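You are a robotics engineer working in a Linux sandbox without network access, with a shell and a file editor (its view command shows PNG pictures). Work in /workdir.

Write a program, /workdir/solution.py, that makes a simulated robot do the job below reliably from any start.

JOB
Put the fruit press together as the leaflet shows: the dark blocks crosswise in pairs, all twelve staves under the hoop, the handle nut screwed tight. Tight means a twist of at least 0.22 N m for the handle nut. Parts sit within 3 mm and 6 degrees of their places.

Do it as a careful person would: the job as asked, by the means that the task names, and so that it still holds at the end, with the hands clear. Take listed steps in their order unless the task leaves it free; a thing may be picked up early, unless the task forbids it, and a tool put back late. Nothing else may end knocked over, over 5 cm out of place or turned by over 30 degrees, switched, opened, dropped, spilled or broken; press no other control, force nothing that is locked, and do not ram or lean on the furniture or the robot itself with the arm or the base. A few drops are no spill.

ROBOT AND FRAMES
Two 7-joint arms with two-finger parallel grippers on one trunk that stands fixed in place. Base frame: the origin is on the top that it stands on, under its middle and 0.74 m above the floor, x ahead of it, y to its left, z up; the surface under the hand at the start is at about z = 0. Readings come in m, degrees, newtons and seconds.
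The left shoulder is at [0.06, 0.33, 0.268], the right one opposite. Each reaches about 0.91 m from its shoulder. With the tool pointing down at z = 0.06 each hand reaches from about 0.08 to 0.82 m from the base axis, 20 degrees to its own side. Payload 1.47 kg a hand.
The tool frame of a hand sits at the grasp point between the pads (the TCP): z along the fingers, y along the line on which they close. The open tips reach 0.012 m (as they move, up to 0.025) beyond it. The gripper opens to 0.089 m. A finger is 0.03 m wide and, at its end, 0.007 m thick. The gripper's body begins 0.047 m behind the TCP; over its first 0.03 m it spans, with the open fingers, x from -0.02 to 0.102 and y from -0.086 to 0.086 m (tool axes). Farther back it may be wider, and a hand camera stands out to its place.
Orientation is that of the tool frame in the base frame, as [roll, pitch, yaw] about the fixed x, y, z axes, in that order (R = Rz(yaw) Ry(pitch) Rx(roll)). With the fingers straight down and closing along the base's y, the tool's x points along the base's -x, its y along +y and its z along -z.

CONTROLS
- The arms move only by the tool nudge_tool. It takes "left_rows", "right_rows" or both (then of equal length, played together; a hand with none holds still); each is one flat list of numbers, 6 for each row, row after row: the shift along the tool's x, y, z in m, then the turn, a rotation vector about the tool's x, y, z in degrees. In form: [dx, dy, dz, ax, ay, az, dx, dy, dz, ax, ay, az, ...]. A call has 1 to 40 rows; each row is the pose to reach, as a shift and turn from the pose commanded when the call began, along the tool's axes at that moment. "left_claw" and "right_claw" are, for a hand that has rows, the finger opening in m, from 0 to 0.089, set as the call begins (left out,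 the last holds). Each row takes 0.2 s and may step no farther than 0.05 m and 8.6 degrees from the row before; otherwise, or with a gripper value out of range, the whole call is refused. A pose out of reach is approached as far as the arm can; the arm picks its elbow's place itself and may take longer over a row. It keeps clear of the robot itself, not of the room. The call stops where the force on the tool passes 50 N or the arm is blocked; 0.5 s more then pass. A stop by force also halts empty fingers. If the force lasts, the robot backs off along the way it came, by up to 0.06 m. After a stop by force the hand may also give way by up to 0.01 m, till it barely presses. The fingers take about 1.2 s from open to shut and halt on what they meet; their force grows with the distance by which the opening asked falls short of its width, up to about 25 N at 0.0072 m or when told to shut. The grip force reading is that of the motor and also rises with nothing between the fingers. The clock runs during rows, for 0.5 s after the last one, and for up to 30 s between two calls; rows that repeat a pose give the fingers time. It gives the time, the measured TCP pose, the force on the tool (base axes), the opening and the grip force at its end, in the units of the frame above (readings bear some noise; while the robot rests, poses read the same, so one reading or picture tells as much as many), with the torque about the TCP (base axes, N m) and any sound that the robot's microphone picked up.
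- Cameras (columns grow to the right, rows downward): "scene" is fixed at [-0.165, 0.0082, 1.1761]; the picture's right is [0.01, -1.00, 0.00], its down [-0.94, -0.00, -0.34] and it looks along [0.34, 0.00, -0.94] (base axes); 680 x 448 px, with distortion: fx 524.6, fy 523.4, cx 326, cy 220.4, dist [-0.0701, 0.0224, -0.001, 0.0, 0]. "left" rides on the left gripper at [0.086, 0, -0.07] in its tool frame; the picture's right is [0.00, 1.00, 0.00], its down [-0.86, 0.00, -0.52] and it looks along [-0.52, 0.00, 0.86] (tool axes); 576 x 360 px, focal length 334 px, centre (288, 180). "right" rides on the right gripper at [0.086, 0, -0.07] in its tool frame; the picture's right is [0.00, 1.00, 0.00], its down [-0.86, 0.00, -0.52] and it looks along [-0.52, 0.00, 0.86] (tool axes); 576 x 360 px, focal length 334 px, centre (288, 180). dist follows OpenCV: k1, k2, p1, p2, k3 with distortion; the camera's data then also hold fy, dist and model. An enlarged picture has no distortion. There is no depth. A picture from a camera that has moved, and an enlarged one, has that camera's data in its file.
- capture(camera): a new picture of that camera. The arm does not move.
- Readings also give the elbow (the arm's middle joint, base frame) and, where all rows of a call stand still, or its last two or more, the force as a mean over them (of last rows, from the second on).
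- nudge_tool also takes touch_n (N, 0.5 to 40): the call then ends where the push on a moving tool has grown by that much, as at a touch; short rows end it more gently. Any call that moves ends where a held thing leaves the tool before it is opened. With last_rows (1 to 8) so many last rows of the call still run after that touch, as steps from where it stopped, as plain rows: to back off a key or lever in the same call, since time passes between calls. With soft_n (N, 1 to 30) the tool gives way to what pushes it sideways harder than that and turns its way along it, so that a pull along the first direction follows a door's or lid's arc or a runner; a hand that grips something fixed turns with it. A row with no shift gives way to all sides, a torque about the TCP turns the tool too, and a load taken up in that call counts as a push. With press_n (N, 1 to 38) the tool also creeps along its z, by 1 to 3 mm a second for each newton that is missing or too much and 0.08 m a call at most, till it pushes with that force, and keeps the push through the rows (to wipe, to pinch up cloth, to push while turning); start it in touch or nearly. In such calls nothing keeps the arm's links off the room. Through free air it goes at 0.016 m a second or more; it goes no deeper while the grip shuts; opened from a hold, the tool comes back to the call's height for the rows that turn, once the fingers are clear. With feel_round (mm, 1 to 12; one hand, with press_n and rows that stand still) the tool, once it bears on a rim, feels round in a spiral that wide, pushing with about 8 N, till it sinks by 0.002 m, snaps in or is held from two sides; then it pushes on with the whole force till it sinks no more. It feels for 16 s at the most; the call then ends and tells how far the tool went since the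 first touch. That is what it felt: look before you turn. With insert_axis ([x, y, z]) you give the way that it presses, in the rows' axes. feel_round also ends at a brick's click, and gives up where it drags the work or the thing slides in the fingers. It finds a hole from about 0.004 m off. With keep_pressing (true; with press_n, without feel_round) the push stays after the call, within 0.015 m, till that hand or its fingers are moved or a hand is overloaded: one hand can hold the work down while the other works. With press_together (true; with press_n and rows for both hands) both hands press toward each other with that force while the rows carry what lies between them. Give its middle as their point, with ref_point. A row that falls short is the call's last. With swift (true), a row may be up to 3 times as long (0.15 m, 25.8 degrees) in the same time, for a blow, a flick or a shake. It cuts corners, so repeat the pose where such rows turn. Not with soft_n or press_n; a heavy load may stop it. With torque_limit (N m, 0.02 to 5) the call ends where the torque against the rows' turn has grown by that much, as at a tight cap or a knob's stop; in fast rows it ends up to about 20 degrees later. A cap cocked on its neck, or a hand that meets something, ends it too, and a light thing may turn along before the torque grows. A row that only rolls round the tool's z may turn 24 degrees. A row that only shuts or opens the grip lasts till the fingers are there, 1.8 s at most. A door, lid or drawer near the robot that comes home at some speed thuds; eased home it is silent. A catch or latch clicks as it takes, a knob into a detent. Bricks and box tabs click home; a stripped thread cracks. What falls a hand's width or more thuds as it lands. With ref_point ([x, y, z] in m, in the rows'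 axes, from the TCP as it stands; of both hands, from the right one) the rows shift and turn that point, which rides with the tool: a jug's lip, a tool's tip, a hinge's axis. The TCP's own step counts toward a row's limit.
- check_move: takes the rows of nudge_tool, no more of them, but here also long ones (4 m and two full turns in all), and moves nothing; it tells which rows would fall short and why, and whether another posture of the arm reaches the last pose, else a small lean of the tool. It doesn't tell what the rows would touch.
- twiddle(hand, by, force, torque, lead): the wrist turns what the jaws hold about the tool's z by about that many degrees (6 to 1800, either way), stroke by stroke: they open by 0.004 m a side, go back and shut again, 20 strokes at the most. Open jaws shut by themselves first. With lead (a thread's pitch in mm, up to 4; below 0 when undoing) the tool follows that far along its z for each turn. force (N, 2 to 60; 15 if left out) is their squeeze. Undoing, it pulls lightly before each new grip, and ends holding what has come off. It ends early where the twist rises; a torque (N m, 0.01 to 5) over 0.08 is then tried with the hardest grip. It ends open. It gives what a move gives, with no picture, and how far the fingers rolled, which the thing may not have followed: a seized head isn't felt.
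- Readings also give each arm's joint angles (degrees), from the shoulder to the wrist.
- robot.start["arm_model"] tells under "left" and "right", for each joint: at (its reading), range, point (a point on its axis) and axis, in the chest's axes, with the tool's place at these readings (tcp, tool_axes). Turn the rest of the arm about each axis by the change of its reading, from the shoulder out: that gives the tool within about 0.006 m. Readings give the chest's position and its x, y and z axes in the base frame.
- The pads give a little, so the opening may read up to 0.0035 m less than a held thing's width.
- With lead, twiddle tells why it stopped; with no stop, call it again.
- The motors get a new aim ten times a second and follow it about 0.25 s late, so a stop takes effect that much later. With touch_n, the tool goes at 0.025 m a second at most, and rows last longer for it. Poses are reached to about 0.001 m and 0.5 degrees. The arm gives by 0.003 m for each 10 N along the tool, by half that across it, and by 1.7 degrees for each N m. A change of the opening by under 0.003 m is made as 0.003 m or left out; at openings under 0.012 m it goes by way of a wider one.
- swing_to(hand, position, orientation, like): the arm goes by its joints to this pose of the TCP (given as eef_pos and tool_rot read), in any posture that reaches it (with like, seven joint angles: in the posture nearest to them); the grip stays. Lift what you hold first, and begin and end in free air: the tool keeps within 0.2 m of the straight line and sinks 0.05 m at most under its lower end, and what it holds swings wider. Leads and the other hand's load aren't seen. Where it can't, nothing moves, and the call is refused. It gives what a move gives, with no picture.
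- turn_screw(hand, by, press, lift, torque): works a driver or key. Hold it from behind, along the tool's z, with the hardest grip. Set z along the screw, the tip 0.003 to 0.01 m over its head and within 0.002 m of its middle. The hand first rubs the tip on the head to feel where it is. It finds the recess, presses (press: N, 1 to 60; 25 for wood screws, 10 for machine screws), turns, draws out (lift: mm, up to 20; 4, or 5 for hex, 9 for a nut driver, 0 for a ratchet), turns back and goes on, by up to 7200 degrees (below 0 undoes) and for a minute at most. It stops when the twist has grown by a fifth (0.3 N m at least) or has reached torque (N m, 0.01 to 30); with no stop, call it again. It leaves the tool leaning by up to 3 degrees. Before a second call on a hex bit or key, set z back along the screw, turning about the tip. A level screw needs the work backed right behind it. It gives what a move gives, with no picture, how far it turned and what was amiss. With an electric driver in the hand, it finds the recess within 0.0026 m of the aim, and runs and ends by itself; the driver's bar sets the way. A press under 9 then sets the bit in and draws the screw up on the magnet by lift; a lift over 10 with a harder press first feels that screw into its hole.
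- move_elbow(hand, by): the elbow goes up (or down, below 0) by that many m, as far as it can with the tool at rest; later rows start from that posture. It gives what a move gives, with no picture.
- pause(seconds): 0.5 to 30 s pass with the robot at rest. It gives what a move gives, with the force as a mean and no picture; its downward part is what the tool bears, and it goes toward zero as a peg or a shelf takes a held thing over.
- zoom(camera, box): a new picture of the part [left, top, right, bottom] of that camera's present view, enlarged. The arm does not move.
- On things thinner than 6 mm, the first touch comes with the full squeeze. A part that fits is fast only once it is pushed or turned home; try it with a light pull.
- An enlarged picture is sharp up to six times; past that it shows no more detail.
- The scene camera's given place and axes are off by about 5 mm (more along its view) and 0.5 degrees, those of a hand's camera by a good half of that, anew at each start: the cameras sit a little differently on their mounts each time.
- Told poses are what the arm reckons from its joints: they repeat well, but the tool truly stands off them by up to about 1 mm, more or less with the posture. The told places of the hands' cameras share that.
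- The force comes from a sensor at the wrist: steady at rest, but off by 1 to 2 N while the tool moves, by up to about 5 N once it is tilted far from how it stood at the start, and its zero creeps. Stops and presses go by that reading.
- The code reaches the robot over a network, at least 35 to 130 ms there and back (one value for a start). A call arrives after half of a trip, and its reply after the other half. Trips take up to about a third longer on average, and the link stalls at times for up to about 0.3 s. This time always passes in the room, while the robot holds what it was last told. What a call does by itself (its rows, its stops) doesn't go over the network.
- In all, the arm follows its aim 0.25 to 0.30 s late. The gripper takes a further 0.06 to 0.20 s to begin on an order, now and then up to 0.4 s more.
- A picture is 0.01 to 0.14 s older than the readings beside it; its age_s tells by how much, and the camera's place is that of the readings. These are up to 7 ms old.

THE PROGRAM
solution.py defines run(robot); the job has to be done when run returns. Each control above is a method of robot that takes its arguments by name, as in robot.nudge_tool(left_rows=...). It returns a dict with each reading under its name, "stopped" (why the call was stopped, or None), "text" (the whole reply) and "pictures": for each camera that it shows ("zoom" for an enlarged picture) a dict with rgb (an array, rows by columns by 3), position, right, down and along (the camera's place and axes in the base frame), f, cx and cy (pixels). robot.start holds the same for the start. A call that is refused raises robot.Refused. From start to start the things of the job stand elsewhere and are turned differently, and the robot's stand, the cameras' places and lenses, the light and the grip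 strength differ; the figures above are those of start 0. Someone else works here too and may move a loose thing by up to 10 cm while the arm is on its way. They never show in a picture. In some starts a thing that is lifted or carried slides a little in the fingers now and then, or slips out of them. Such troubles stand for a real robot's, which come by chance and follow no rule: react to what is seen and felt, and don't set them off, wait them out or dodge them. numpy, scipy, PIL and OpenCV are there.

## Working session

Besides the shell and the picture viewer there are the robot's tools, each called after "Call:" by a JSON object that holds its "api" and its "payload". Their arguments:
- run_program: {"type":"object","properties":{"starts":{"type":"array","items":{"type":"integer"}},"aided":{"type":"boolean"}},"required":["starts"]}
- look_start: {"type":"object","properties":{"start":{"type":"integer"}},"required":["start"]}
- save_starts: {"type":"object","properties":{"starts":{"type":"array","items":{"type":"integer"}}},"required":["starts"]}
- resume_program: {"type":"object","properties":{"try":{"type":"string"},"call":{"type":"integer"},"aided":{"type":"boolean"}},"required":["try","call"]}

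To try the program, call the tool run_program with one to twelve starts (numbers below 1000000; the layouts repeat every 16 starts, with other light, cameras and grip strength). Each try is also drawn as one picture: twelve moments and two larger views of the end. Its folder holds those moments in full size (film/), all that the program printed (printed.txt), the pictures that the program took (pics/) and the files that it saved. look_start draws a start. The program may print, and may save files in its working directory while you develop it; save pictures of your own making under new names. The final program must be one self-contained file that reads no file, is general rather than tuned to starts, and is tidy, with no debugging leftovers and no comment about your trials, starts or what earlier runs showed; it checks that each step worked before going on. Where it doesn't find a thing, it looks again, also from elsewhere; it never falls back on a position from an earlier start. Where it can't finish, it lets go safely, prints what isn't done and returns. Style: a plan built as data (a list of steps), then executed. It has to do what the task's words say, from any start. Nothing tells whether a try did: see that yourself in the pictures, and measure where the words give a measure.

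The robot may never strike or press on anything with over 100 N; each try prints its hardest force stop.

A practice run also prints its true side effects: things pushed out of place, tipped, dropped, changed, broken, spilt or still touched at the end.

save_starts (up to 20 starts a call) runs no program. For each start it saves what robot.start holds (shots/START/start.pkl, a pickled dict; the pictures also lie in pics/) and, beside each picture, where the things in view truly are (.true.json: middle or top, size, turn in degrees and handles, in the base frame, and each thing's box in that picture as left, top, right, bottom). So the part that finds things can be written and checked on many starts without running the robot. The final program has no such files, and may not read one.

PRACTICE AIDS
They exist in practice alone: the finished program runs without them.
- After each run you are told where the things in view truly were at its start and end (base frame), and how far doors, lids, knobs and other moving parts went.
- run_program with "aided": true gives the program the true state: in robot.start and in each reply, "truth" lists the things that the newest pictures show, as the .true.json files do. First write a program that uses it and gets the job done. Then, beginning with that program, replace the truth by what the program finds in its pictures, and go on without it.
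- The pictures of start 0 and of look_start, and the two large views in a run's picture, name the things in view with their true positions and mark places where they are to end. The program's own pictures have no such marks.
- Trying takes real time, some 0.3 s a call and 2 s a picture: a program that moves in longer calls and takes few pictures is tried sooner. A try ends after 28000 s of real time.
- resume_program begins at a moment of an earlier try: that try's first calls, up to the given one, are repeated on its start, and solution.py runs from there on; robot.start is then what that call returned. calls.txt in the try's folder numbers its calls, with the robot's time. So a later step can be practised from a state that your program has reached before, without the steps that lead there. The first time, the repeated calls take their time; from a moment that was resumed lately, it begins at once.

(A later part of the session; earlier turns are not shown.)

```bash
cd /workdir && cat src/40_rig*
```

```text
# ---------------------------------------------------------------- moving

Route = namedtuple("Route", "cost hand poses posture")
Load = namedtuple("Load", "thing in_hand width")
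ROOM_TO_SLIDE = 0.012


class Rig:
    """The robot, with what is known of the room around it."""

    def __init__(self, robot):
        self.robot, self.state = robot, robot.start
        chest = np.array(self.state["chest position"])
        self.arms = {hand: Arm(self.state["arm_model"][hand], chest, hand) for hand in HANDS}
        self.things = [Thing(CAMERA_POLE, np.eye(4))]
        self.load = dict.fromkeys(HANDS)
        self.camera_error = {hand: np.eye(4) for hand in HANDS}
        self.table_colour = {}
        right = self.arms["right"]
        self.side_wall = min(-0.46, (right.balls(self.posture("right")[None])[..., 1] - right.radii).min() - 0.01)
        self.far_wall = 0.72
        self.ground = 0.0

    def command(self, control, **arguments):
        try:
            reply = getattr(self.robot, control)(**arguments)
        except self.robot.Refused as refusal:
            raise OutOfReach(f"{control} was refused: {refusal}") from refusal
        if "left_eef_pos" in reply:
            self.state = reply
        for hand, load in self.load.items():
            if load:
                load.thing.pose = self.pose(hand) @ load.in_hand
                if self.opening(hand) < load.width - 0.004 or "left the tool" in (reply.get("stopped") or ""):
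                    self.load[hand] = None
                    raise Trouble(f"the {load.thing.shape.name} slipped out of the fingers")
        return reply

    def in_sight(self, *but):
        """The known things, standing or held, that can hide others."""
        held = [load.thing for load in self.load.values() if load]
        return [thing for thing in self.things + held if thing.shape is not UNSEEN and thing not in but]

    def pose(self, hand):
        pose = shift(*self.state[hand + "_eef_pos"])
        pose[:3, :3] = Rotation.from_euler("xyz", self.state[hand + "_tool_rot"], degrees=True).as_matrix()
        return pose

    def posture(self, hand):
        return np.array(self.state[hand + "_joint angles"])

    def opening(self, hand):
        return float(np.clip(self.state[hand + "_opening"], 0, WIDE_OPEN))

    def force(self, hand):
        return np.array(self.state[hand + "_contact_force"])

    def other(self, hand):
        return HANDS[1 - HANDS.index(hand)]

    def body(self, hand, posture=None):
        """Centres and radii of the balls that fill an arm and its gripper, as they stand or in a posture."""
        arm, gripper = self.arms[hand], gripper_balls(self.opening(hand))
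        postures = np.array([self.posture(hand) if posture is None else posture])
        centres = np.vstack([arm.balls(postures)[0], carry(arm.tool_poses(postures)[0], gripper[:, :3])])
        return centres, np.r_[arm.radii, gripper[:, 3]]

    def room_gaps(self, centres, radii, spare=()):
        """How far balls stay from the table, the walls and the known things."""
        gaps = np.min([centres[..., 2] - self.ground, centres[..., 1] - self.side_wall,
                       self.far_wall - centres[..., 0]], axis=0) - radii
        for thing in self.things:
            if thing not in spare:
                gaps = np.minimum(gaps, thing.gaps(centres, radii))
        return gaps

    def hand_gap(self, pose, opening, spare=()):
        balls = gripper_balls(opening)
        return self.room_gaps(carry(pose, balls[:, :3]), balls[:, 3], spare).min()

    def clearance(self, hand, postures, with_hand=True, other_posture=None):
        """For each posture, the least gap between this arm and anything else."""
        def gaps_to(balls, sizes, others, other_sizes):
            return (np.linalg.norm(balls[:, :, None] - others[..., None, :, :], axis=-1)
                    - sizes[:, None] - other_sizes).min((1, 2))

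        arm, load = self.arms[hand], self.load[hand]
        links, moving = arm.balls(postures), arm.ball_links >= 2
        tools = arm.tool_poses(postures)
        balls = gripper_balls(self.opening(hand))
        if not with_hand:
            balls = balls[balls[:, 3] > 0.015]
        elif load:
            balls = np.vstack([balls, np.insert(carry(load.in_hand, load.thing.shape.skin), 3, ROOM_TO_SLIDE, axis=1)])
        end = np.einsum("nij,kj->nki", tools[:, :3, :3], balls[:, :3]) + tools[:, None, :3, 3]
        centres, radii = np.hstack([links[:, moving], end]), np.r_[arm.radii[moving], balls[:, 3]]
        count = len(radii) if with_hand else moving.sum()
        gaps = self.room_gaps(centres[:, :count], radii[:count], [load.thing] if load else []).min(1)
        wrist, trunk = arm.ball_links >= 5, arm.ball_links <= 2
        gaps = np.minimum(gaps, gaps_to(np.hstack([links[:, wrist], end]), np.r_[arm.radii[wrist], balls[:, 3]],
                                        links[:, trunk], arm.radii[trunk]))
        others, sizes = self.body(self.other(hand), other_posture)
        return np.minimum(gaps, gaps_to(centres, radii, others[sizes > 0.01], sizes[sizes > 0.01]) - 0.015)

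    def route(self, hand, poses, other_posture=None):
        """The best posture at the first pose from which the arm can go on through the others."""
        arm = self.arms[hand]
        postures = arm.postures(poses[-1])
        costs = np.zeros(len(postures))
        for pose in reversed(poses):
            if len(postures):
                postures, reached = arm.solve(pose, postures)
                leeway, gap = arm.leeway(postures), self.clearance(hand, postures, False, other_posture)
                costs = np.maximum(costs, 0.01 * arm.swivel(postures) + 0.06 * np.maximum(20 - leeway, 0)
                                   + 40 * np.maximum(0.05 - gap, 0) + 0.03 * np.maximum(25 - postures[:, 5], 0)
                                   + 0.01 * np.maximum(np.abs(postures[:, 2]) - 60, 0))
                good = reached & (leeway > 4) & (gap > 0.012)
                postures, costs = postures[good], costs[good]
        if not len(postures):
            return None
        change = np.abs(postures - self.posture(hand))
        costs += 0.003 * change[:, :6].max(1) + 0.001 * change[:, 6]
        return Route(costs.min(), hand, poses, postures[costs.argmin()])

    def way_to(self, hand, goal):
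        """Postures between which the arm can swing freely from where it is to the goal."""
        arm, start = self.arms[hand], self.posture(hand)
        ends = np.minimum(self.clearance(hand, np.array([start, goal])) - 0.004, 0.025)

        def free(stops):
            path = np.vstack([spaced(one, other, 5) for one, other in zip(stops, stops[1:])])
            from_ends = np.linalg.norm(path[:, None] - [start, goal], axis=2)
            needed = np.minimum((ends + 0.0008 * from_ends).min(1), 0.025)
            return all((self.clearance(hand, path[part::3]) > needed[part::3]).all() for part in range(min(3, len(path))))

        if free([start, goal]):
            return [goal]
        both = np.array([start, goal])
        for height in (0.06, 0.12, 0.2):
            lifted = [arm.solve(raised(pose, height), [posture])[0][0] for pose, posture in zip(arm.tool_poses(both), both)]
            if arm.leeway(np.array(lifted)).min() > 3 and free([start, *lifted, goal]):
                return [*lifted, goal]
        chance = np.random.default_rng(0)
        middles = start + (goal - start) * chance.uniform(0.2, 0.8, (400, 1)) + chance.normal(0, 30, (400, 7))
        middles = middles[arm.leeway(middles) > 5]
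        middles = middles[(arm.tool_poses(middles)[:, 2, 2] < -0.3) & (self.clearance(hand, middles) > 0.04)]
        for middle in sorted(middles, key=lambda stop: np.linalg.norm(stop - both, axis=1).sum())[:60]:
            if free([start, middle, goal]):
                return [middle, goal]
        raise OutOfReach(f"no free way for the {hand} arm")

    def swing(self, hand, goal, pose=None):
        """Go by the joints, in pieces so short that the tool stays near a straight line and the robot takes them."""
        arm, start = self.arms[hand], self.posture(hand)
        tools = arm.tool_poses(np.linspace(start, goal, 11))
        track, pose = tools[:, :3, 3], tools[-1] if pose is None else pose
        bulge = np.linalg.norm(track - np.linspace(track[0], track[-1], 11), axis=1).max()
        if bulge < 0.15 and track[:, 2].min() > track[[0, -1], 2].min() - 0.03:
            angles = Rotation.from_matrix(pose[:3, :3]).as_euler("xyz", degrees=True)
            try:
                stopped = self.command("swing_to", hand=hand, position=pose[:3, 3].tolist(),
                                       orientation=angles.tolist(), like=goal.tolist())["stopped"]
                if stopped:
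                    raise Trouble(f"the {hand} arm was stopped: {stopped}")
                return
            except OutOfReach:
                note("refused", start.round(), goal.round())
                if np.abs(goal - start).max() < 30:
                    raise
        self.swing(hand, (start + goal) / 2)
        self.swing(hand, goal, pose)

    def travel(self, route):
        """Go to the first pose of a route."""
        if route is None:
            raise OutOfReach("a place is out of reach")
        *stops, goal = self.way_to(route.hand, route.posture)
        for stop in stops:
            self.swing(route.hand, stop)
        self.swing(route.hand, goal, route.poses[0])

    def slide(self, hand, pose, step=0.025, **options):
        """Move the tool straight to the pose, and tell why it stopped, if it did."""
        twist = twist_of(inverse(self.pose(hand)) @ pose)
        distance, angle = apart(self.pose(hand), pose)
        count = min(39, int(max(distance / step, angle / 6)) + 1)
        rows = [twist * min(1, row / count) for row in range(1, count + 2)]
        return self.command("nudge_tool", **{hand + "_rows": np.ravel(rows).tolist()}, **options)["stopped"]

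    def glide(self, hand, pose, **options):
        """Slide where nothing should be in the way."""
        stopped = self.slide(hand, pose, **options)
        if stopped:
            raise Trouble(f"the {hand} hand met something: {stopped}")

    def settle(self, hand, pose):
        """Glide to the pose and take out what error is left."""
        for _ in range(3):
            self.glide(hand, pose)
            distance, angle = apart(self.pose(hand), pose)
            if distance < 0.0005 and angle < 0.3:
                break

    def claw(self, hand, opening):
        """Set the fingers and give the opening that they reach."""
        self.command("nudge_tool", **{hand + "_rows": [0.0] * 12, hand + "_claw": min(float(opening), WIDE_OPEN)})
        return self.opening(hand)

    def picture(self, hand, middle=None, radius=None):
        """A view from a hand's camera, enlarged about a ball if one is given."""
        plain = self.robot.start["pictures"][hand]
        height, width = plain["rgb"].shape[:2]
        if middle is not None:
            x, y, depth = carry(inverse(self.pose(hand) @ CAMERA_MOUNT @ self.camera_error[hand]), middle)
            half = max(plain["f"] * radius / max(depth, 0.01) * np.hypot(1, y / depth), height / 8) / height * np.array([width, height])
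            if half[1] < 0.45 * height:
                centre = np.clip(plain["f"] * np.array([x, y]) / depth + (plain["cx"], plain["cy"]), half, (width, height) - half)
                reply = self.command("zoom", camera=hand, box=np.r_[centre - half, centre + half].round().tolist())
                return View(self, hand, reply["pictures"]["zoom"])
        return View(self, hand, self.command("capture", camera=hand)["pictures"][hand])
```

```bash
cd /workdir && cat src/20_parts* src/50_view*
```

```text
# ---------------------------------------------------------------- the parts of the press

FLOOR = 0.030
SPINDLE_TOP = 0.135
SLOT_RADIUS = 0.067
DISC_THICKNESS = 0.016
BLOCK_HEIGHT = 0.026
BLOCK_OFFSET = 0.029
COLLAR_HEIGHT = 0.020
RIB_TOP = 0.0435
HOOP_DEPTH = 0.015
THREAD_START = 0.129
THREAD_PITCH = 0.002
STAVE_LENGTH = 0.100
BEVEL = 0.0015
HUB_RADIUS = 0.015
HUB_HEIGHT = 0.044
BAR_HEIGHT = 0.034
ALONG_X = turn(y=90)
ALONG_BAR = shift(z=BAR_HEIGHT) @ turn(x=90)

SPOUT = Shape("spout", 360, [tube(0, 0.007, (0.098, 0.120), pose=shift(z=0.022) @ ALONG_X)])
SPINDLE = Shape("spindle", 0, [
    tube(0, 0.007, (FLOOR, SPINDLE_TOP - 0.002)),
    tube(0, 0.0052, (SPINDLE_TOP - 0.0005, SPINDLE_TOP))])
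PAN = Shape("pan", 30, [
    tube(0.099, 0.103, (0.044, 0.045)),
    tube(0.093, 0.093, (FLOOR, FLOOR)),
    tube(0, 0.098, (0.018, FLOOR - 0.0005), "red", drawn=False),
    tube(0.097, 0.101, (FLOOR, 0.044), drawn=False),
    tube(0, 0.06, (0, 0.018), drawn=False),
    *SPINDLE.solids,
    *[box(ribs, about(0.022), (FLOOR, RIB_TOP), pose=turn(z=angle))
      for angle in range(0, 360, 30) for ribs in ((0.0573, 0.0617), (0.0723, 0.0764))]])
DISC = Shape("disc", 0, [
    tube(0.0079, 0.055, (0, DISC_THICKNESS), "oak"),
    tube(0.0079, 0.014, (DISC_THICKNESS, 0.030))])
BLOCK = Shape("block", 180, [box(about(0.022), about(0.074), (0, BLOCK_HEIGHT), "dark", rounding=0.0017)])
COLLAR = Shape("collar", 0, [tube(0.008, 0.029, (0, 0.010), "red"), tube(0.008, 0.015, (0.010, COLLAR_HEIGHT), "red")])
STAVE = Shape("stave", 180, [box(about(0.010), about(0.028), (BEVEL, STAVE_LENGTH - BEVEL), "oak")])
HOOP = Shape("hoop", 0, [
    tube(0.061, 0.079, (0.0175, 0.018), "steel"),
    tube(0.076, 0.079, (0, 0.0175), drawn=False),
    tube(0.079, 0.079, (0, 0))])
NUT = Shape("nut", 180, [
    tube(0, HUB_RADIUS, (0, 0.022), "black"),
    tube(0, HUB_RADIUS, (0.0185, HUB_HEIGHT), "black", rounding=0.0025),
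    tube(0, 0.005, about(0.084), "steel", ALONG_BAR),
    *[tube(0, 0.0065, about(0.0115, end), "steel", ALONG_BAR, rounding=0.001) for end in (-0.04725, 0.04725)]])
RACK = Shape("rack", 180, [box(about(0.096), about(0.152), (0, 0.018), "oak")])
RACK_PLACES = [shift(x, y, 0.006) for x in (-0.028, 0.028) for y in (-0.05, 0, 0.05)]
FULL_RACK = Shape("rack", 180, RACK.solids + [STAVE.solids[0].moved(place) for place in RACK_PLACES])
LEAFLET = Shape("leaflet", 360, [
    box((0, 0.001), about(0.43), (0, 0.30), pose=turn(y=30)),
    *[box((0.005 + 0.577 * z, 0.16), about(0.425), (0, z), drawn=False) for z in (0.05, 0.1, 0.15, 0.2, 0.25)]])
UNSEEN = Shape("unseen", 360, [box((0.44, 0.75), about(1.2), (0, 0.14)), box((0.5, 0.75), about(1.2), (0, 0.22)),
                               box((0.56, 0.75), about(1.2), (0, 0.29))])
CAMERA_POLE = Shape("pole", 360, [
    tube(0, 0.05, (0, 0.08)),
    box((-0.12, 0.07), about(0.06), (0.07, 0.115)),
    tube(0, 0.025, (0, 0.52), pose=shift(-0.03, 0, 0.1) @ turn(y=-12.4)),
    box((-0.22, -0.02), about(0.18), (0.54, 0.72))])


def laid(shape, way):
    """The pose of a shape that is turned in some way and lies on the table at the origin."""
    return shift(*-carry(way, shape.middle)[:2], -carry(way, shape.skin)[:, 2].min()) @ way


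# How a part may rest on the table, first of all as it is laid out.
RESTS = {
    BLOCK: [np.eye(4), laid(BLOCK, ALONG_X)],
    COLLAR: [np.eye(4), laid(COLLAR, ALONG_X), laid(COLLAR, turn(y=180))],
    STAVE: [np.eye(4), laid(STAVE, ALONG_X), laid(STAVE, ALONG_X @ turn(z=90))],
    HOOP: [np.eye(4), shift(z=0.018), *[laid(HOOP, turn(y=tilt)) for tilt in (9, 20)]],
    NUT: [laid(NUT, ALONG_X), np.eye(4), laid(NUT, turn(y=180))]}


# ---------------------------------------------------------------- seeing

Outline = namedtuple("Outline", "points directions share")
Edges = namedtuple("Edges", "pixels normals offsets contrasts")
Match = namedtuple("Match", "pose edges colour share")


def ramp(values, none, full):
    return np.clip((values - none) / (full - none), 0, 1)


class View:
    """One picture of a hand's camera, with what stood in its way."""

    def __init__(self, rig, hand, picture):
        self.rig, self.hand, self.tool = rig, hand, rig.pose(hand)
        self.told = shift(*picture["position"])
        self.told[:3, :3] = Rotation.from_matrix(np.transpose([picture[axis] for axis in ("right", "down", "along")])).as_matrix()
        self.focal, self.centre = picture["f"], np.array([picture["cx"], picture["cy"]]) - 0.5
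        self.rgb = picture["rgb"].astype(np.float32)
        self.size = np.array(self.rgb.shape[1::-1])
        self.level = cv2.GaussianBlur(np.sqrt(self.rgb + 10), (0, 0), 0.8)
        along = cv2.blur(self.level, (1, 5))
        self.faint = max(0.12, 3 * float(np.median(np.linalg.norm(along[:, 2:] - along[:, :-2], axis=2))))
        self.fingers = Thing(finger_shape(rig.opening(hand)), self.tool)
        arm = rig.arms[hand]
        lower = arm.ball_links <= 4
        centres, radii = rig.body(rig.other(hand))
        self.ball_centres = np.vstack([arm.balls(rig.posture(hand)[None])[0, lower], centres[radii > 0.006]])
        self.ball_radii = np.r_[arm.radii[lower], radii[radii > 0.006]]
        self.colours = {}

    @property
    def camera(self):
        return self.told @ self.rig.camera_error[self.hand]

    @property
    def eye(self):
        return self.camera[:3, 3]

    def flatten(self, local):
        return self.focal * local[..., :2] / np.maximum(local[..., 2:], 1e-3) + self.centre

    def project(self, points):
        return self.flatten(carry(inverse(self.camera), points))

    def on_plane(self, pixels, height):
        """Where the pixels' rays meet a level plane."""
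        rays = np.c_[(pixels - self.centre) / self.focal, np.ones(len(pixels))] @ self.camera[:3, :3].T
        return self.eye + rays * ((height - self.eye[2]) / np.minimum(rays[:, 2:], -0.05))

    def pixel_size(self, point):
        return np.linalg.norm(point - self.eye) / self.focal

    def frames(self, pixels):
        return ((pixels > 3) & (pixels < self.size - 4)).all(-1)

    def shows(self, points, others=()):
        """Which points lie in the picture with nothing known before them."""
        eye, shown = self.eye, self.frames(self.project(points))
        if shown.any():
            ways, balls = points[shown] - eye, self.ball_centres - eye
            lengths = (ways ** 2).sum(1)[:, None]
            along = np.clip(ways @ balls.T / lengths, 0, 1)
            clear = ((balls ** 2).sum(1) - 2 * along * (ways @ balls.T) + along ** 2 * lengths > self.ball_radii ** 2).all(1)
            near = eye + ways - 0.003 * unit(ways)
            for thing in (self.fingers, *others):
                clear &= ~thing.hides(eye, near, 0.001)
            shown[shown] = clear
        return shown

    def own_edges(self, thing, pixels_apart):
        """The edges that a thing turns to the camera."""
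        eye, step = carry(inverse(thing.pose), self.eye), pixels_apart * self.pixel_size(thing.middle)
        points, directions = map(np.vstack, zip(*[solid.edges(eye, step) for solid in thing.shape.solids if solid.drawn]))
        points, directions = carry(thing.pose, points), directions @ thing.pose[:3, :3].T
        across = np.linalg.norm(np.cross(directions, unit(points - self.eye)), axis=1) > 0.25
        seen = across & ~thing.hides(self.eye, points, -0.0002)
        return points[seen], directions[seen]

    def outline(self, thing, others=()):
        points, directions = self.own_edges(thing, 5)
        shown = self.shows(points, [other for other in others if other is not thing])
        return Outline(points[shown], directions[shown], shown.mean() if len(shown) else 0)

    def lookup(self, image, points, layers=()):
        """An image's values where the points show; nought for those outside the picture."""
        pixels = self.project(points)
        columns, rows = np.moveaxis(np.clip(pixels + 0.5, 0, self.size - 1).astype(int), -1, 0)
        return image[(*layers, rows, columns)] * self.frames(pixels)

    def sample(self, image, pixels):
        flat = pixels.reshape(len(pixels), -1, 2).astype(np.float32)
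        values = cv2.remap(image, flat, None, cv2.INTER_LINEAR, borderMode=cv2.BORDER_REPLICATE)
        return values.reshape(pixels.shape[:-1] + image.shape[2:])

    def nearest_edges(self, outline, reach):
        """For each point: its pixel, the normal there, and how far along it the picture has an edge (or nan)."""
        pixels = self.project(outline.points)
        along = unit(self.project(outline.points + 1e-4 * outline.directions) - pixels)
        normals = along[:, ::-1] * (1, -1)
        steps = np.arange(-np.ceil(reach) - 2, np.ceil(reach) + 3)
        grid = pixels[:, None, None] + steps[:, None, None] * normals[:, None, None] + np.arange(-2, 3)[:, None] * along[:, None, None]
        profile = self.sample(self.level, grid).mean(2)
        strength = np.linalg.norm(profile[:, 2:] - profile[:, :-2], axis=2)
        before, here, after = strength[:, :-2], strength[:, 1:-1], strength[:, 2:]
        offsets = steps[2:-2] + 0.5 * (before - after) / np.minimum(before - 2 * here + after, -1e-6)
        peaks = (here >= before) & (here > after) & (here > self.faint)
        worth = peaks * np.sqrt(np.minimum(here, 8 * self.faint)) * np.exp(-(steps[2:-2] / reach) ** 2)
        best = np.arange(len(pixels)), worth.argmax(1)
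        return Edges(pixels, normals, np.where(peaks[best], offsets[best], np.nan), worth[best] ** 2 / (8 * self.faint))

    def verdict(self, thing, others):
        """The shares of a thing's edges and of its colours that the picture has, and the share of it that shows."""
        outline = self.outline(thing, others)
        if len(outline.points) < 8:
            return 0.0, 0.0, 0.0
        near = max(1.2, 0.0008 / self.pixel_size(thing.middle))
        edges = np.mean(np.abs(self.nearest_edges(outline, 1.5 * near).offsets) < near)
        tints = []
        for colour, core in thing.shape.cores.items():
            points = carry(thing.pose, core)
            points = points[self.shows(points, others)]
            if len(points):
                tints.append(self.lookup(self.colour(colour), points).mean())
        return edges, min(tints, default=1.0), outline.share

    def table_pixels(self):
        """The colours that the picture has where the table lies before the robot."""
        points = np.stack(np.meshgrid(spaced(0.05, 0.55, 0.01), spaced(-0.42, 0.42, 0.01), 0.0), -1).reshape(-1, 3)
        columns, rows = self.project(points[self.shows(points)]).astype(int).T
        return self.rgb[rows, columns]

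    def colour(self, name):
        """How well each pixel has a colour, judged against that of the table."""
        if not self.colours:
            light = np.log((cv2.GaussianBlur(self.rgb, (0, 0), 1.0) + 6) / (self.rig.table_colour[self.hand] + 6))
            red, yellow, bright = light[..., 0] - light[..., 1], light[..., 1] - light[..., 2], light.mean(2)
            hue, strength = np.degrees(np.arctan2(yellow, red)), np.hypot(red, yellow)
            grey = ramp(strength, 0.28, 0.18)
            self.colours = {
                "red": ramp(np.abs(hue + 12), 28, 20) * ramp(strength, 0.07, 0.13),
                "dark": ramp(np.abs(hue - 29), 26, 19) * ramp(strength, 0.05, 0.1) * ramp(bright, 0.1, -0.15),
                "oak": ramp(np.abs(hue - 60), 20, 13) * ramp(strength, 0.15, 0.25),
                "black": grey * ramp(bright, -0.35, -0.7),
                "steel": grey}
        return self.colours[name]

    def unblocked(self, others):
        """The mask of the pixels that look on the table past all that is known."""
        grid = np.stack(np.meshgrid(*[np.arange(2, side, 4) for side in self.size]), -1)
        points = self.on_plane(grid.reshape(-1, 2), 0.01)
        return cv2.resize(self.shows(points, others).reshape(grid.shape[:2]).astype(np.float32), tuple(self.size))

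    @cached_property
    def edge_maps(self):
        """For six directions, how well an edge with that normal lies near each pixel."""
        size = self.pixel_size(self.on_plane(self.centre[None], 0)[0])
        level = cv2.GaussianBlur(self.level, (0, 0), max(0.3, 0.0005 / size))
        across, down = (cv2.Sobel(level, -1, *order) * max(1, 0.0005 / size) / 4 for order in ((1, 0), (0, 1)))
        whole = np.sqrt((across ** 2 + down ** 2).sum(2))
        brush = cv2.getStructuringElement(cv2.MORPH_ELLIPSE, (2 * int(0.002 / size + 0.5) + 1,) * 2)
        maps = []
        for angle in np.radians(np.arange(0, 180, 30)):
            part = np.linalg.norm(across * np.cos(angle) + down * np.sin(angle), axis=2).astype(np.float32)
            edge = ramp(part, self.faint, 3 * self.faint) * (part > 0.9 * whole)
            maps.append(cv2.GaussianBlur(cv2.dilate(edge, brush), (0, 0), 0.001 / size) - 0.3)
        return np.array(maps)

    def support(self, maps, points, directions):
        """The edge maps' values for edges through points; rows of points share their directions."""
        first = points.reshape(-1, *directions.shape)[0]
        along = self.project(first + 1e-4 * directions) - self.project(first)
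        return self.lookup(maps, points, [np.round(np.degrees(np.arctan2(along[:, 0], -along[:, 1])) / 30).astype(int) % 6])

    def edge_scores(self, maps, shape, pose, places):
        """How well edge maps bear out a shape in a pose that is shifted to each of some neighbouring places."""
        middle = places.mean(0)
        points, directions = self.own_edges(Thing(shape, shift(*middle) @ pose), max(5, 0.1 * shape.radius / self.pixel_size(middle)))
        return self.support(maps, points - middle + places[:, None], directions).mean(1) if len(points) else np.zeros(len(places))


def adjust(shape, views, poses_of, spread, reaches, others=(), seen=None):
    """The values for which poses_of(values), one pose for each view, lays the shape's edges on the pictures'.

    Edges are first sought about the poses in seen, where these are given.
    """
    spread = np.array(spread, float)
    values = np.zeros(len(spread))
    for reach in reaches:
        pairs = []
        for index, (view, pose) in enumerate(zip(views, seen or poses_of(values * spread))):
            thing = Thing(shape, pose)
            outline = view.outline(thing, others)
            if len(outline.points):
                span = max(2, reach / view.pixel_size(thing.middle))
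                pixels, normals, offsets, _ = view.nearest_edges(outline, span)
                good = ~np.isnan(offsets)
                pairs.append((index, inverse(view.camera), carry(inverse(pose), outline.points[good]),
                              (pixels + normals * offsets[:, None])[good], normals[good] / (0.3 * span)))
        if not pairs:
            break

        def misses(trial):
            poses = poses_of(trial * spread)
            return np.concatenate([((views[index].flatten(carry(back @ poses[index], points)) - pixels) * normals).sum(1)
                                   for index, back, points, pixels, normals in pairs])

        now = misses(values)
        slopes = np.transpose([(misses(values + 0.01 * step) - now) / 0.01 for step in np.eye(len(values))])
        change = np.zeros(len(values))
        for softness in (100, 3, 2, 1, 1):
            weighted = slopes.T * 0.25 / (1 + ((now + slopes @ change) / softness) ** 2) ** 1.5
            change = -np.linalg.solve(weighted @ slopes + np.eye(len(values)), weighted @ now + values)
        values, seen = values + change, None
    return values * spread


def judge(thing, views, others=()):
    """How well views bear out a thing: the shares of its edges and of its colours that are there, and of it that shows.

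    Of several views, the last share is that of the second best.
    """
    others = [other for other in others if other is not thing]
    edges, colours, shares = np.transpose([view.verdict(thing, others) for view in views])
    weights = shares / max(shares.sum(), 1e-9)
    return Match(thing.pose, weights @ edges, weights @ colours, np.sort(shares)[-2:][0])


def merit(match):
    return match.edges * match.colour * min(1, 0.4 + match.share)


def believable(match, share=0.45, colour=0.6):
    return match.edges > 0.6 and match.colour >= colour and match.share > share


def refit(thing, views, spread, reaches, others=(), axes=np.eye(4)):
    """Fit a thing to views; spread tells how far it may shift and turn along the axes."""
    others = [other for other in others if other is not thing]
    hinge = shift(*thing.middle)
    hinge[:3, :3] = axes[:3, :3]
    rest = inverse(hinge) @ thing.pose
    twist = adjust(thing.shape, views, lambda twist: [hinge @ pose_of(twist) @ rest] * len(views), spread, reaches, others)
    return judge(Thing(thing.shape, hinge @ pose_of(twist) @ rest), views, others)


def best_fit(thing, *how):
    """Refit a thing. A middling match may have caught a wrong edge, and is tried anew from a little aside."""
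    match = refit(thing, *how)
    starts = [turn(z=angle) @ shift(0.005) for angle in range(0, 360, 60)] if 0.35 < match.edges < 0.8 else []
    return max([match] + [refit(Thing(thing.shape, shift(*start[:3, 3]) @ match.pose), *how) for start in starts], key=merit)


def distinct(shape, scored, distance, angle, most):
    """The best of scored poses that lie farther from each other than a distance or an angle."""
    chosen, marks = [], []
    for _, pose in sorted(scored, key=lambda pair: -pair[0]):
        middle = carry(pose, shape.middle)
        if all(np.linalg.norm(middle - mark) > distance or apart(pose, other)[1] > angle for other, mark in zip(chosen, marks)):
            chosen.append(pose)
            marks.append(middle)
            if len(chosen) == most:
                break
    return chosen


def hunt(view, shape, poses, others, area, most=6):
    """Places in a view where a thing may lie in one of the poses, shifted over an area; the likeliest first."""
    corners = view.on_plane(np.array([(0, 0), (0, 1), (1, 0), (1, 1)]) * view.size, 0)[:, :2]
    low, high = np.maximum(corners.min(0) - shape.radius, area[0]), np.minimum(corners.max(0) + shape.radius, area[1])
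    step = max(0.004, shape.radius / 35)
    spots = np.stack(np.meshgrid(np.arange(low[0], high[0], step), np.arange(low[1], high[1], step), 0.0), -1).reshape(-1, 3)
    if not len(spots):
        return []
    free = view.unblocked(others)
    maps, found = view.edge_maps * free, []
    colour, core = next(iter(shape.cores.items()), (None, None))
    if colour:
        core, tint = core[::max(1, len(core) // 10)], view.colour(colour) * free
        size = view.pixel_size(view.on_plane(view.centre[None], 0)[0])
        close = cv2.distanceTransform((tint < 0.5).astype(np.uint8), cv2.DIST_L2, 3) < (0.004 + np.ptp(core, axis=0).max() / 2) / size
        spots = spots[view.lookup(close, spots + carry(poses[0], shape.middle))]
    for pose in poses:
        tints = view.lookup(tint, spots[:, None] + carry(pose, core)).mean(1) if colour else np.ones(len(spots))
        for places, shares in clusters(shape, spots[tints > 0.45], tints[tints > 0.45]):
            scores = view.edge_scores(maps, shape, pose, places) + 0.2 * (shares - 1)
            found += [(scores[index], shift(*places[index]) @ pose) for index in np.argsort(-scores)[:4] if scores[index] > 0.05]
    return distinct(shape, found, 0.6 * shape.radius, 360, most)


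def clusters(shape, places, values):
    """Places, and values that go with them, in groups from which a shape looks much the same."""
    cells = np.floor(places[:, :2] / (0.08 + shape.radius)) @ (1, 1000)
    return [(places[cells == cell], values[cells == cell]) for cell in np.unique(cells)]


def all_ways(shape):
    """Orientations about ten degrees apart that cover all the ways in which a shape can be turned."""
    rolls = range(0, shape.period or 1, 10 if np.ptp(shape.skin[:, :2]) > 0.04 else 22)
    return [turn(z=heading) @ turn(y=tilt) @ turn(z=roll)
            for tilt in range(0, 91 if shape.reversible else 181, 9)
            for heading in np.linspace(0, 360, 1 + int(40 * np.sin(np.radians(tilt))), endpoint=False) for roll in rolls]


def rummage(views, shape, others, spot):
    """Poses in which a thing may lie near a spot any way up, also on or against others; the likeliest first.

    They are tried wherever the views, taken together, leave room for the thing's colour.
    """
    colour, core = next(iter(shape.cores.items()))
    step, counts = 0.004, (110, 110, 42)
    points = spot + step * (np.indices(counts).reshape(3, -1).T - (55, 55, -0.5))
    tinted = np.array([view.lookup(view.colour(colour), points) > 0.3 for view in views])
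    likely = np.flatnonzero(tinted.sum(0) >= 2)
    shown = np.array([view.shows(points[likely], others) for view in views])
    votes = (shown & tinted[:, likely]).sum(0)
    free = np.min([other.gaps(points[likely], 0.0) for other in others], axis=0) > 0.001
    likely = likely[free & (votes >= 2) & (votes > 0.7 * shown.sum(0))]
    cells, room = np.transpose(np.unravel_index(likely, counts)), np.zeros(counts)
    room.flat[likely] = 1
    room, cells = np.pad(room, 20), cells + 20
    anchor = core[np.linalg.norm(core - core.mean(0), axis=1).argmin()]
    core, found = core[np.linspace(0, len(core) - 1, 12).astype(int)], []
    for way in all_ways(shape):
        pose = way @ shift(*-anchor)
        fills = room[tuple((cells[:, None] + np.round(carry(pose, core) / step).astype(int)).T)].mean(0)
        fits = (fills > 0.55) & (points[likely, 2] + carry(pose, shape.skin)[:, 2].min() > -0.006)
        for places, shares in clusters(shape, points[likely[fits]], fills[fits]):
            scores = np.mean([view.edge_scores(view.edge_maps, shape, pose, places) for view in views], axis=0) + 0.2 * shares
            found.append((scores.max(), shift(*places[scores.argmax()]) @ pose))
    return distinct(shape, found, 0.012, 15, 30)


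def table_edge(views, axis, places, along, length, others):
    """The first of the places on an axis where a straight edge of some length crosses the table's plane, or None."""
    points = np.zeros((len(places), len(along), 3))
    points[..., axis], points[..., 1 - axis] = places[:, None], along
    directions = np.tile(np.eye(3)[1 - axis], (len(along), 1))
    edges = []
    for view in views:
        shown = view.shows(points.reshape(-1, 3), others).reshape(points.shape[:2])
        there = (view.support(view.edge_maps, points, directions) > 0.15) & shown
        long_enough = (there.sum(1) * (along[1] - along[0]) > length) & (there.sum(1) > 0.85 * shown.sum(1))
        edges += list(np.flatnonzero(long_enough)[:1])
    return places[min(edges)] if edges else None
```

```bash
cd /workdir && cat src/60_room*
```

```text
# ---------------------------------------------------------------- knowing the table

STOCK = ((FULL_RACK, 2), (DISC, 1), (HOOP, 1), (COLLAR, 1), (BLOCK, 4), (NUT, 1))
COLOURED = (DISC, BLOCK, COLLAR, STAVE, NUT)
FIRST_LOOKS = (("left", 0.42, 0.42), ("right", 0.42, -0.05), ("right", 0.2, -0.12), ("right", 0.36, -0.5),
               ("left", 0.15, 0.15), ("left", 0.4, 0.15))
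FURTHER_LOOKS = [("left" if y > 0 else "right", x, y) for y in (0.55, -0.4, 0.25, -0.15, -0.7, 0.02, 0.8) for x in (0.25, 0.55, 0.05)]
ON_TABLE = (0.01, 0.01, 0.0002, 0.1, 0.1, 10)
ANY_WAY = (0.006, 0.006, 0.006, 8, 8, 8)
UNCALIBRATED = (0.01, 0.01, 0.008, 0.4, 0.4, 3)
FROM_AFAR = (0.005, 0.003, 0.002, 0.0012)
FROM_NEAR = (0.005, 0.003, 0.0015, 0.001, 0.0006)


def viewpoint(target, distance, heading, elevation):
    """The tool pose from which the camera looks at a point, so many degrees below the horizon."""
    tool = pointing_down(heading, elevation - 90 + CAMERA_TILT)
    return shift(*(target - carry(tool @ CAMERA_MOUNT, np.array([0, 0, distance])))) @ tool


def resting_poses(shape, fallen):
    """For each side that a thing rests on as laid out, or also after a fall, its poses about the origin."""
    def headings(rest):
        if abs(rest[2, 2]) > 0.999:
            return range(0, shape.period or 1, 6 if shape.radius > 0.08 else 12)
        return range(0, 180 if shape.reversible else 360, 9)

    rests = RESTS.get(shape, [np.eye(4)])[:None if fallen else 1]
    return [[turn(z=angle) @ rest for angle in headings(rest)] for rest in rests]


def cheapest(routes):
    return min(filter(None, routes), key=lambda route: route.cost, default=None)


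class Room:
    """Finds the things on the table and keeps track of them."""

    def __init__(self, rig):
        self.rig, self.things = rig, rig.things
        self.pan = None
        self.seated, self.parking = {}, {}
        self.at_work = None

    def area(self):
        return np.array([(-0.08, self.rig.side_wall - (0.45 if self.pan is None else 0)), (self.rig.far_wall, 1.0)])

    def loose(self, shape):
        return [thing for thing in self.things if thing.shape is shape and thing not in self.seated]

    def on_seat(self, shape, seat):
        return [thing for thing, taken in self.seated.items() if thing.shape is shape and apart(seat, taken)[0] < 0.005]

    def move_pan(self, pose):
        self.pan.pose = pose
        for thing, seat in self.seated.items():
            thing.pose = pose @ seat

    def find_parking(self):
        """Choose for each hand a place up on its own side, out of the other's way."""
        rig, middle = self.rig, self.pan.pose[:2, 3]
        for hand, arm in rig.arms.items():
            routes = []
            for x, y, heading in product((0.2, 0.32, 0.44), (0.38, 0.48, 0.58), (0, 90 * arm.mirror, 180)):
                pose = shift(x, middle[1] - arm.mirror * y, 0.38) @ pointing_down(heading)
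                route = rig.route(hand, [pose], np.zeros(7)) if rig.hand_gap(pose, WIDE_OPEN) > 0.04 else None
                if route:
                    nearest = np.linalg.norm(arm.balls(route.posture[None])[0, arm.ball_links > 2, :2] - middle, axis=1).min()
                    routes.append(route._replace(cost=route.cost + 6 * max(0, 0.42 - nearest)))
            if not routes:
                raise Trouble(f"there is no room to park the {hand} arm")
            self.parking[hand] = cheapest(routes)

    def call_on(self, hand):
        """Give a hand the middle of the table."""
        if self.at_work != hand:
            self.rig.travel(self.parking[self.rig.other(hand)])
            self.at_work = hand

    def look(self, hand, target, distance, headings=range(0, 360, 45), elevations=(90, 75, 60), radius=None):
        """A picture of a point from the handiest of several sides."""
        rig, target = self.rig, np.array(target)
        routes = []
        for heading in headings:
            for elevation in elevations:
                pose = viewpoint(target, distance, heading, elevation)
                route = rig.route(hand, [pose]) if rig.hand_gap(pose, rig.opening(hand)) > 0.02 else None
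                routes.append(route and route._replace(cost=route.cost + 0.01 * abs(elevation - elevations[0])))
        rig.travel(cheapest(routes))
        return rig.picture(hand, radius and target, radius)

    def views_round(self, hand, target, distance, radius=None):
        """Pictures of a point from those of four sides that the hand can reach, and then from above."""
        first = heading_of(self.rig.pose(hand) @ turn(y=180))
        for quarter in range(5):
            farther, elevations = (0.1, (85, 75)) if quarter == 4 else (0, (62, 75))
            try:
                yield self.look(hand, target, distance + farther, first + 90 * quarter + np.array([0, -20, 20]), elevations, radius)
            except OutOfReach:
                continue

    def views_over(self, looks):
        """Pictures from high over those points of the table that their hands can reach."""
        for hand, x, y in looks:
            try:
                if self.parking:
                    self.call_on(hand)
                yield self.look(hand, (x, y, 0), 0.5, (0, 180, -45, -90, 45, 90) if abs(y) > 0.45 else (0, 180))
            except OutOfReach:
                continue

    def plausible(self, thing, others):
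        """Whether a thing rests on something, and lies neither in the table, nor in others, nor in the robot."""
        skin, inside, doubt = thing.skin, carry(thing.pose, thing.shape.inside), 0.006 + 0.06 * thing.shape.radius
        bases = np.array([arm.shoulder[:2] for arm in self.rig.arms.values()])
        return (-doubt < skin[:, 2].min() and min(skin[:, 2].min(), *(other.gaps(skin, 0).min() for other in others)) < doubt
                and all(np.mean(other.gaps(inside, 0) < -0.001) < 0.15 for other in others)
                and np.linalg.norm(skin[:, None, :2] - bases, axis=2).min() > 0.05)

    def best_of(self, shape, matches, others, share=0.45):
        """The different things that believable matches stand for; the best first."""
        scored = [(merit(match), match.pose) for match in matches
                  if believable(match, share) and self.plausible(Thing(shape, match.pose), others)]
        return [Thing(shape, pose) for pose in distinct(shape, scored, 0.6 * shape.radius, 360, 8)]

    def sightings(self, shape, views, area=None, fallen=False, spread=ON_TABLE, guesses=(), ignored=()):
        """Where the views show a shape on the table, or at one of the guesses, and nothing else is known to be."""
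        others, area = self.rig.in_sight(*ignored), self.area() if area is None else area
        matches = []
        for view in views:
            starts = [pose for poses in resting_poses(shape, fallen) for pose in hunt(view, shape, poses, others, area)]
            matches += [refit(Thing(shape, pose), [view], spread, FROM_AFAR, others) for pose in [*guesses, *starts]]
        return self.best_of(shape, matches, others)

    def find_walls(self, views):
        rig, known = self.rig, self.rig.in_sight()
        side = table_edge(views, 1, np.arange(rig.side_wall + 0.02, -1.1, -0.003), spaced(0.1, 0.72, 0.005), 0.2, known)
        far = table_edge(views, 0, np.arange(0.7, 1.1, 0.003), spaced(-0.9, 0.9, 0.005), 0.12, known)
        rig.side_wall = rig.side_wall if side is None else side + 0.005
        rig.far_wall = rig.far_wall if far is None else far - 0.005

    def find_leaflet(self, views):
        """Put the leaflet's stand in the place of the room that was kept free for it."""
        known = self.rig.in_sight()
        spots = np.stack(np.meshgrid(spaced(0.42, 0.72, 0.005), self.pan.pose[1, 3] + spaced(-0.4, 0.4, 0.005), 0.0), -1).reshape(-1, 3)
        points, directions = LEAFLET.solids[0].edges(np.zeros(3), 0.025)
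        points, directions = points[::2], directions[::2]
        angles = range(-12, 13, 2)
        scores = np.zeros((len(angles), len(spots)))
        for view in views:
            maps = view.edge_maps * view.unblocked(known)
            for row, angle in zip(scores, angles):
                row += view.support(maps, carry(turn(z=angle), points) + spots[:, None], carry(turn(z=angle), directions)).mean(1)
        angle, spot = np.unravel_index(scores.argmax(), scores.shape)
        note("leaflet", scores.max())
        if scores.max() > 0.3:
            self.things[:] = known + [Thing(LEAFLET, shift(*spots[spot]) @ turn(z=angles[angle]))]

    def turn_pan(self, shape, views, angles):
        """Turn the pan's frame by that one of the angles at which the views bear out a shape best."""
        poses = [self.pan.pose @ turn(z=angle) for angle in angles]
        others = [thing for thing in self.rig.in_sight() if thing.shape is not shape]
        worth = [sum((edges - 0.3) * share for edges, _, share in (view.verdict(Thing(shape, pose), others) for view in views))
                 for pose in poses]
        note("turn", shape.name, np.round(np.sort(worth)[-3:], 1))
        self.move_pan(poses[np.argmax(worth)])

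    def calibrate(self, hand):
        """Learn how the camera sits on its hand from views of the pan from all round."""
        rig, views, seen = self.rig, [], []
        self.call_on(hand)
        for view in self.views_round(hand, carry(self.pan.pose, np.array([0, 0, 0.05])), 0.28):
            near = self.pan.pose[:2, 3] + [[-0.025], [0.025]]
            matches = [refit(Thing(PAN, pose), [view], UNCALIBRATED, (0.003, 0.003, 0.002, 0.001))
                       for height in spaced(-0.015, 0.015, 0.006)
                       for pose in hunt(view, PAN, [shift(z=height) @ turn(z=heading_of(self.pan.pose))], [], near, 1)]
            for match in sorted(filter(believable, matches), key=merit)[-1:]:
                views.append(view)
                seen.append(match.pose)
        if len(views) < 3:
            raise Trouble(f"the {hand} camera did not see the pan from enough sides")

        def pan_pose(values):
            return self.pan.pose @ shift(*values[6:8]) @ turn(z=values[8])

        def poses_of(values):
            return [view.camera @ inverse(pose_of(values[:6])) @ inverse(view.camera) @ pan_pose(values) for view in views]

        def improve(seen):
            values = adjust(PAN, views, poses_of, (0.004, 0.004, 0.008) + (0.6,) * 3 + (0.02, 0.02, 3), (0.002, 0.0015, 0.001), seen=seen)
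            rig.camera_error[hand] = rig.camera_error[hand] @ pose_of(values[:6])
            self.move_pan(pan_pose(values))

        improve(seen)
        self.turn_pan(PAN, views, range(-14, 15, 2))
        improve(None)
        note("calib", hand, len(views), twist_of(rig.camera_error[hand]), self.pan.pose[:2, 3], round(heading_of(self.pan.pose), 1), np.round([judge(self.pan, [view]).edges for view in views], 2))
        return views

    def count_stock(self, views):
        """Add what the views show of the parts that are still missing, and tell whether all are there."""
        for shape, count in STOCK:
            missing = count - len(self.loose(RACK if shape is FULL_RACK else shape))
            for thing in self.sightings(shape, views)[:missing] if missing else ():
                if shape is FULL_RACK:
                    self.things += [Thing(RACK, thing.pose)] + [Thing(STAVE, thing.pose @ place) for place in RACK_PLACES]
                else:
                    self.things.append(thing)
        return all(len(self.loose(RACK if shape is FULL_RACK else shape)) == count for shape, count in STOCK)

    def take_stock(self):
        """Find the walls, the pan and all parts, and calibrate both cameras."""
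        rig, further = self.rig, self.views_over(FURTHER_LOOKS)
        rig.ground = SPINDLE_TOP
        self.things.append(Thing(UNSEEN, np.eye(4)))
        views = [View(rig, hand, rig.robot.start["pictures"][hand]) for hand in HANDS] + list(self.views_over(FIRST_LOOKS))

        def look_further(what):
            view = next(further, None)
            if view is None:
                raise Hopeless(f"could not find {what}")
            views.append(view)

        for hand in HANDS:
            rig.table_colour[hand] = np.median(np.vstack([view.table_pixels() for view in views if view.hand == hand]), axis=0)
        pans = self.sightings(PAN, views[2:], spread=UNCALIBRATED)
        while not pans:
            look_further("the pan")
            pans = self.sightings(PAN, views[-1:], spread=UNCALIBRATED)
        self.pan = Thing(PAN, levelled(pans[0].pose))
        self.things.append(self.pan)
        self.find_walls(views)
        self.find_parking()
        close = self.calibrate("right") + self.calibrate("left")
        self.turn_pan(SPOUT, close, range(0, 360, 30))
        self.find_leaflet(views)
        self.find_walls(views)
        rig.ground = 0.0
        complete = self.count_stock(views)
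        while not complete:
            look_further("all parts")
            complete = self.count_stock(views[-1:])
        note("walls", rig.side_wall, rig.far_wall, [(t.shape.name, t.pose[:2, 3].round(3).tolist(), round(heading_of(t.pose))) for t in self.things if t.shape is not STAVE])

    def in_pan(self, thing):
        return np.linalg.norm(thing.middle[:2] - self.pan.pose[:2, 3]) < 0.11

    def group_of(self, thing):
        """The things that stand and move together with this one."""
        if thing is self.pan or thing in self.seated:
            return [self.pan, *self.seated]
        for rack in self.loose(RACK) if thing.shape is STAVE else ():
            staves = [stave for stave in self.loose(STAVE) if rack.gaps(stave.pose[None, :3, 3], 0)[0] < 0]
            if thing in staves:
                return [rack] + staves
        return [thing]

    def move_group(self, group, pose):
        change = pose @ inverse(group[0].pose)
        for member in group:
            member.pose = change @ member.pose

    def glimpses(self, hand, group, shape, guesses):
        """Where things that stand together and make up a shape may be: near where they were, or else anywhere."""
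        spot, views = carry(group[0].pose, shape.middle) * (1, 1, 0), []
        hand = hand if abs(spot[1]) < 0.2 else HANDS[int(spot[1] < 0)]
        self.call_on(hand)
        for view in self.views_round(hand, spot + (0, 0, 0.02), 0.38):
            views.append(view)
            yield from self.sightings(shape, [view], spot[:2] + [[-0.25], [0.25]], True, guesses=guesses, ignored=group)[:2]
        if len(group) == 1 and len(views) > 1:
            others = self.rig.in_sight(*group)
            starts = [*guesses, *(rummage(views, shape, others, spot) if shape in COLOURED else ())]
            matches = [refit(Thing(shape, pose), views, ANY_WAY, FROM_AFAR, others) for pose in starts]
            note("rummage", [(show(match.pose), np.round(match[1:], 2)) for match in sorted(matches, key=merit)[:-4:-1]])
            yield from self.best_of(shape, matches, others, share=0.2)[:3]
        for view in self.views_over(FIRST_LOOKS + FURTHER_LOOKS):
            yield from self.sightings(shape, [view], None, True, ignored=group)[:2]

    def search(self, hand, group, shape, guesses=()):
        """Find things that stand together again. A glimpse counts once enlarged pictures from two sides bear it out."""
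        for glimpse in self.glimpses(hand, group, shape, guesses):
            others, views = self.rig.in_sight(*group), []
            for view in self.views_round(self.at_work, glimpse.middle, 0.3, shape.radius + 0.02):
                views.append(view)
                if len(views) > 1 and judge(glimpse, views, others).share > 0.4:
                    break
            if views:
                level, free = (best_fit(glimpse, views, spread, FROM_NEAR, others) for spread in (ON_TABLE, ANY_WAY))
                found = self.best_of(shape, [free if free.edges > level.edges + 0.06 else level], others, share=0.2)
                note("seek", shape.name, show(glimpse.pose), [(show(one.pose), np.round(one[1:], 2), off(group[0], one.pose)) for one in (level, free)], len(found))
                if found:
                    self.move_group(group, found[0].pose)
                    return views
        raise Hopeless(f"could not find the {shape.name} again")

    def seek_press(self, hand):
        """Find the press again. If it has been moved, its ribs and its spout tell how it is turned."""
        group, before = self.group_of(self.pan), self.pan.pose
        self.search(hand, group, round_parts(joined(group).shape))
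        self.move_pan(shift(*self.pan.pose[:2, 3]) @ turn(z=heading_of(before)))
        if apart(before, self.pan.pose)[0] > 0.004:
            views = list(self.views_round(self.at_work, self.pan.middle, 0.28))
            self.turn_pan(PAN, views, range(-15, 15))
            self.turn_pan(SPOUT, views, range(0, 360, 30))

    def seek(self, hand, thing, guesses=()):
        """Find a thing again that was moved or has fallen, first of all at the poses in guesses."""
        if thing not in self.things:
            self.things.append(thing)
        if thing in self.seated:
            return self.seek_press(hand)
        group = self.group_of(thing)
        if len(group) > 1:
            views = self.search(hand, group, joined(group).shape)
            if believable(judge(thing, views, self.rig.in_sight()), share=0.1):
                return
        self.search(hand, [thing], thing.shape, guesses)

    def free_spots(self, thing):
        """Places on the table with room all round for a thing, the roomiest and nearest first."""
        rig = self.rig
        spots = np.stack(np.meshgrid(spaced(0.14, 0.52, 0.02), self.pan.pose[1, 3] + spaced(-0.5, 0.5, 0.02), 0.02), -1).reshape(-1, 3)
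        gaps = np.min([other.gaps(spots, 0.0) for other in self.things if other is not thing] + [spots[:, 1] - rig.side_wall - 0.06]
                      + [np.linalg.norm(spots[:, :2] - arm.shoulder[:2], axis=1) - 0.14 for arm in rig.arms.values()], axis=0)
        chosen = []
        for index in np.argsort(0.1 * np.linalg.norm(spots - thing.middle, axis=1) - np.minimum(gaps, 0.11)):
            if gaps[index] > thing.shape.radius + 0.01 and all(np.linalg.norm(spots[index] - other) > 0.1 for other in chosen):
                chosen.append(spots[index])
        return [shift(*spot[:2]) for spot in chosen[:6]]
```

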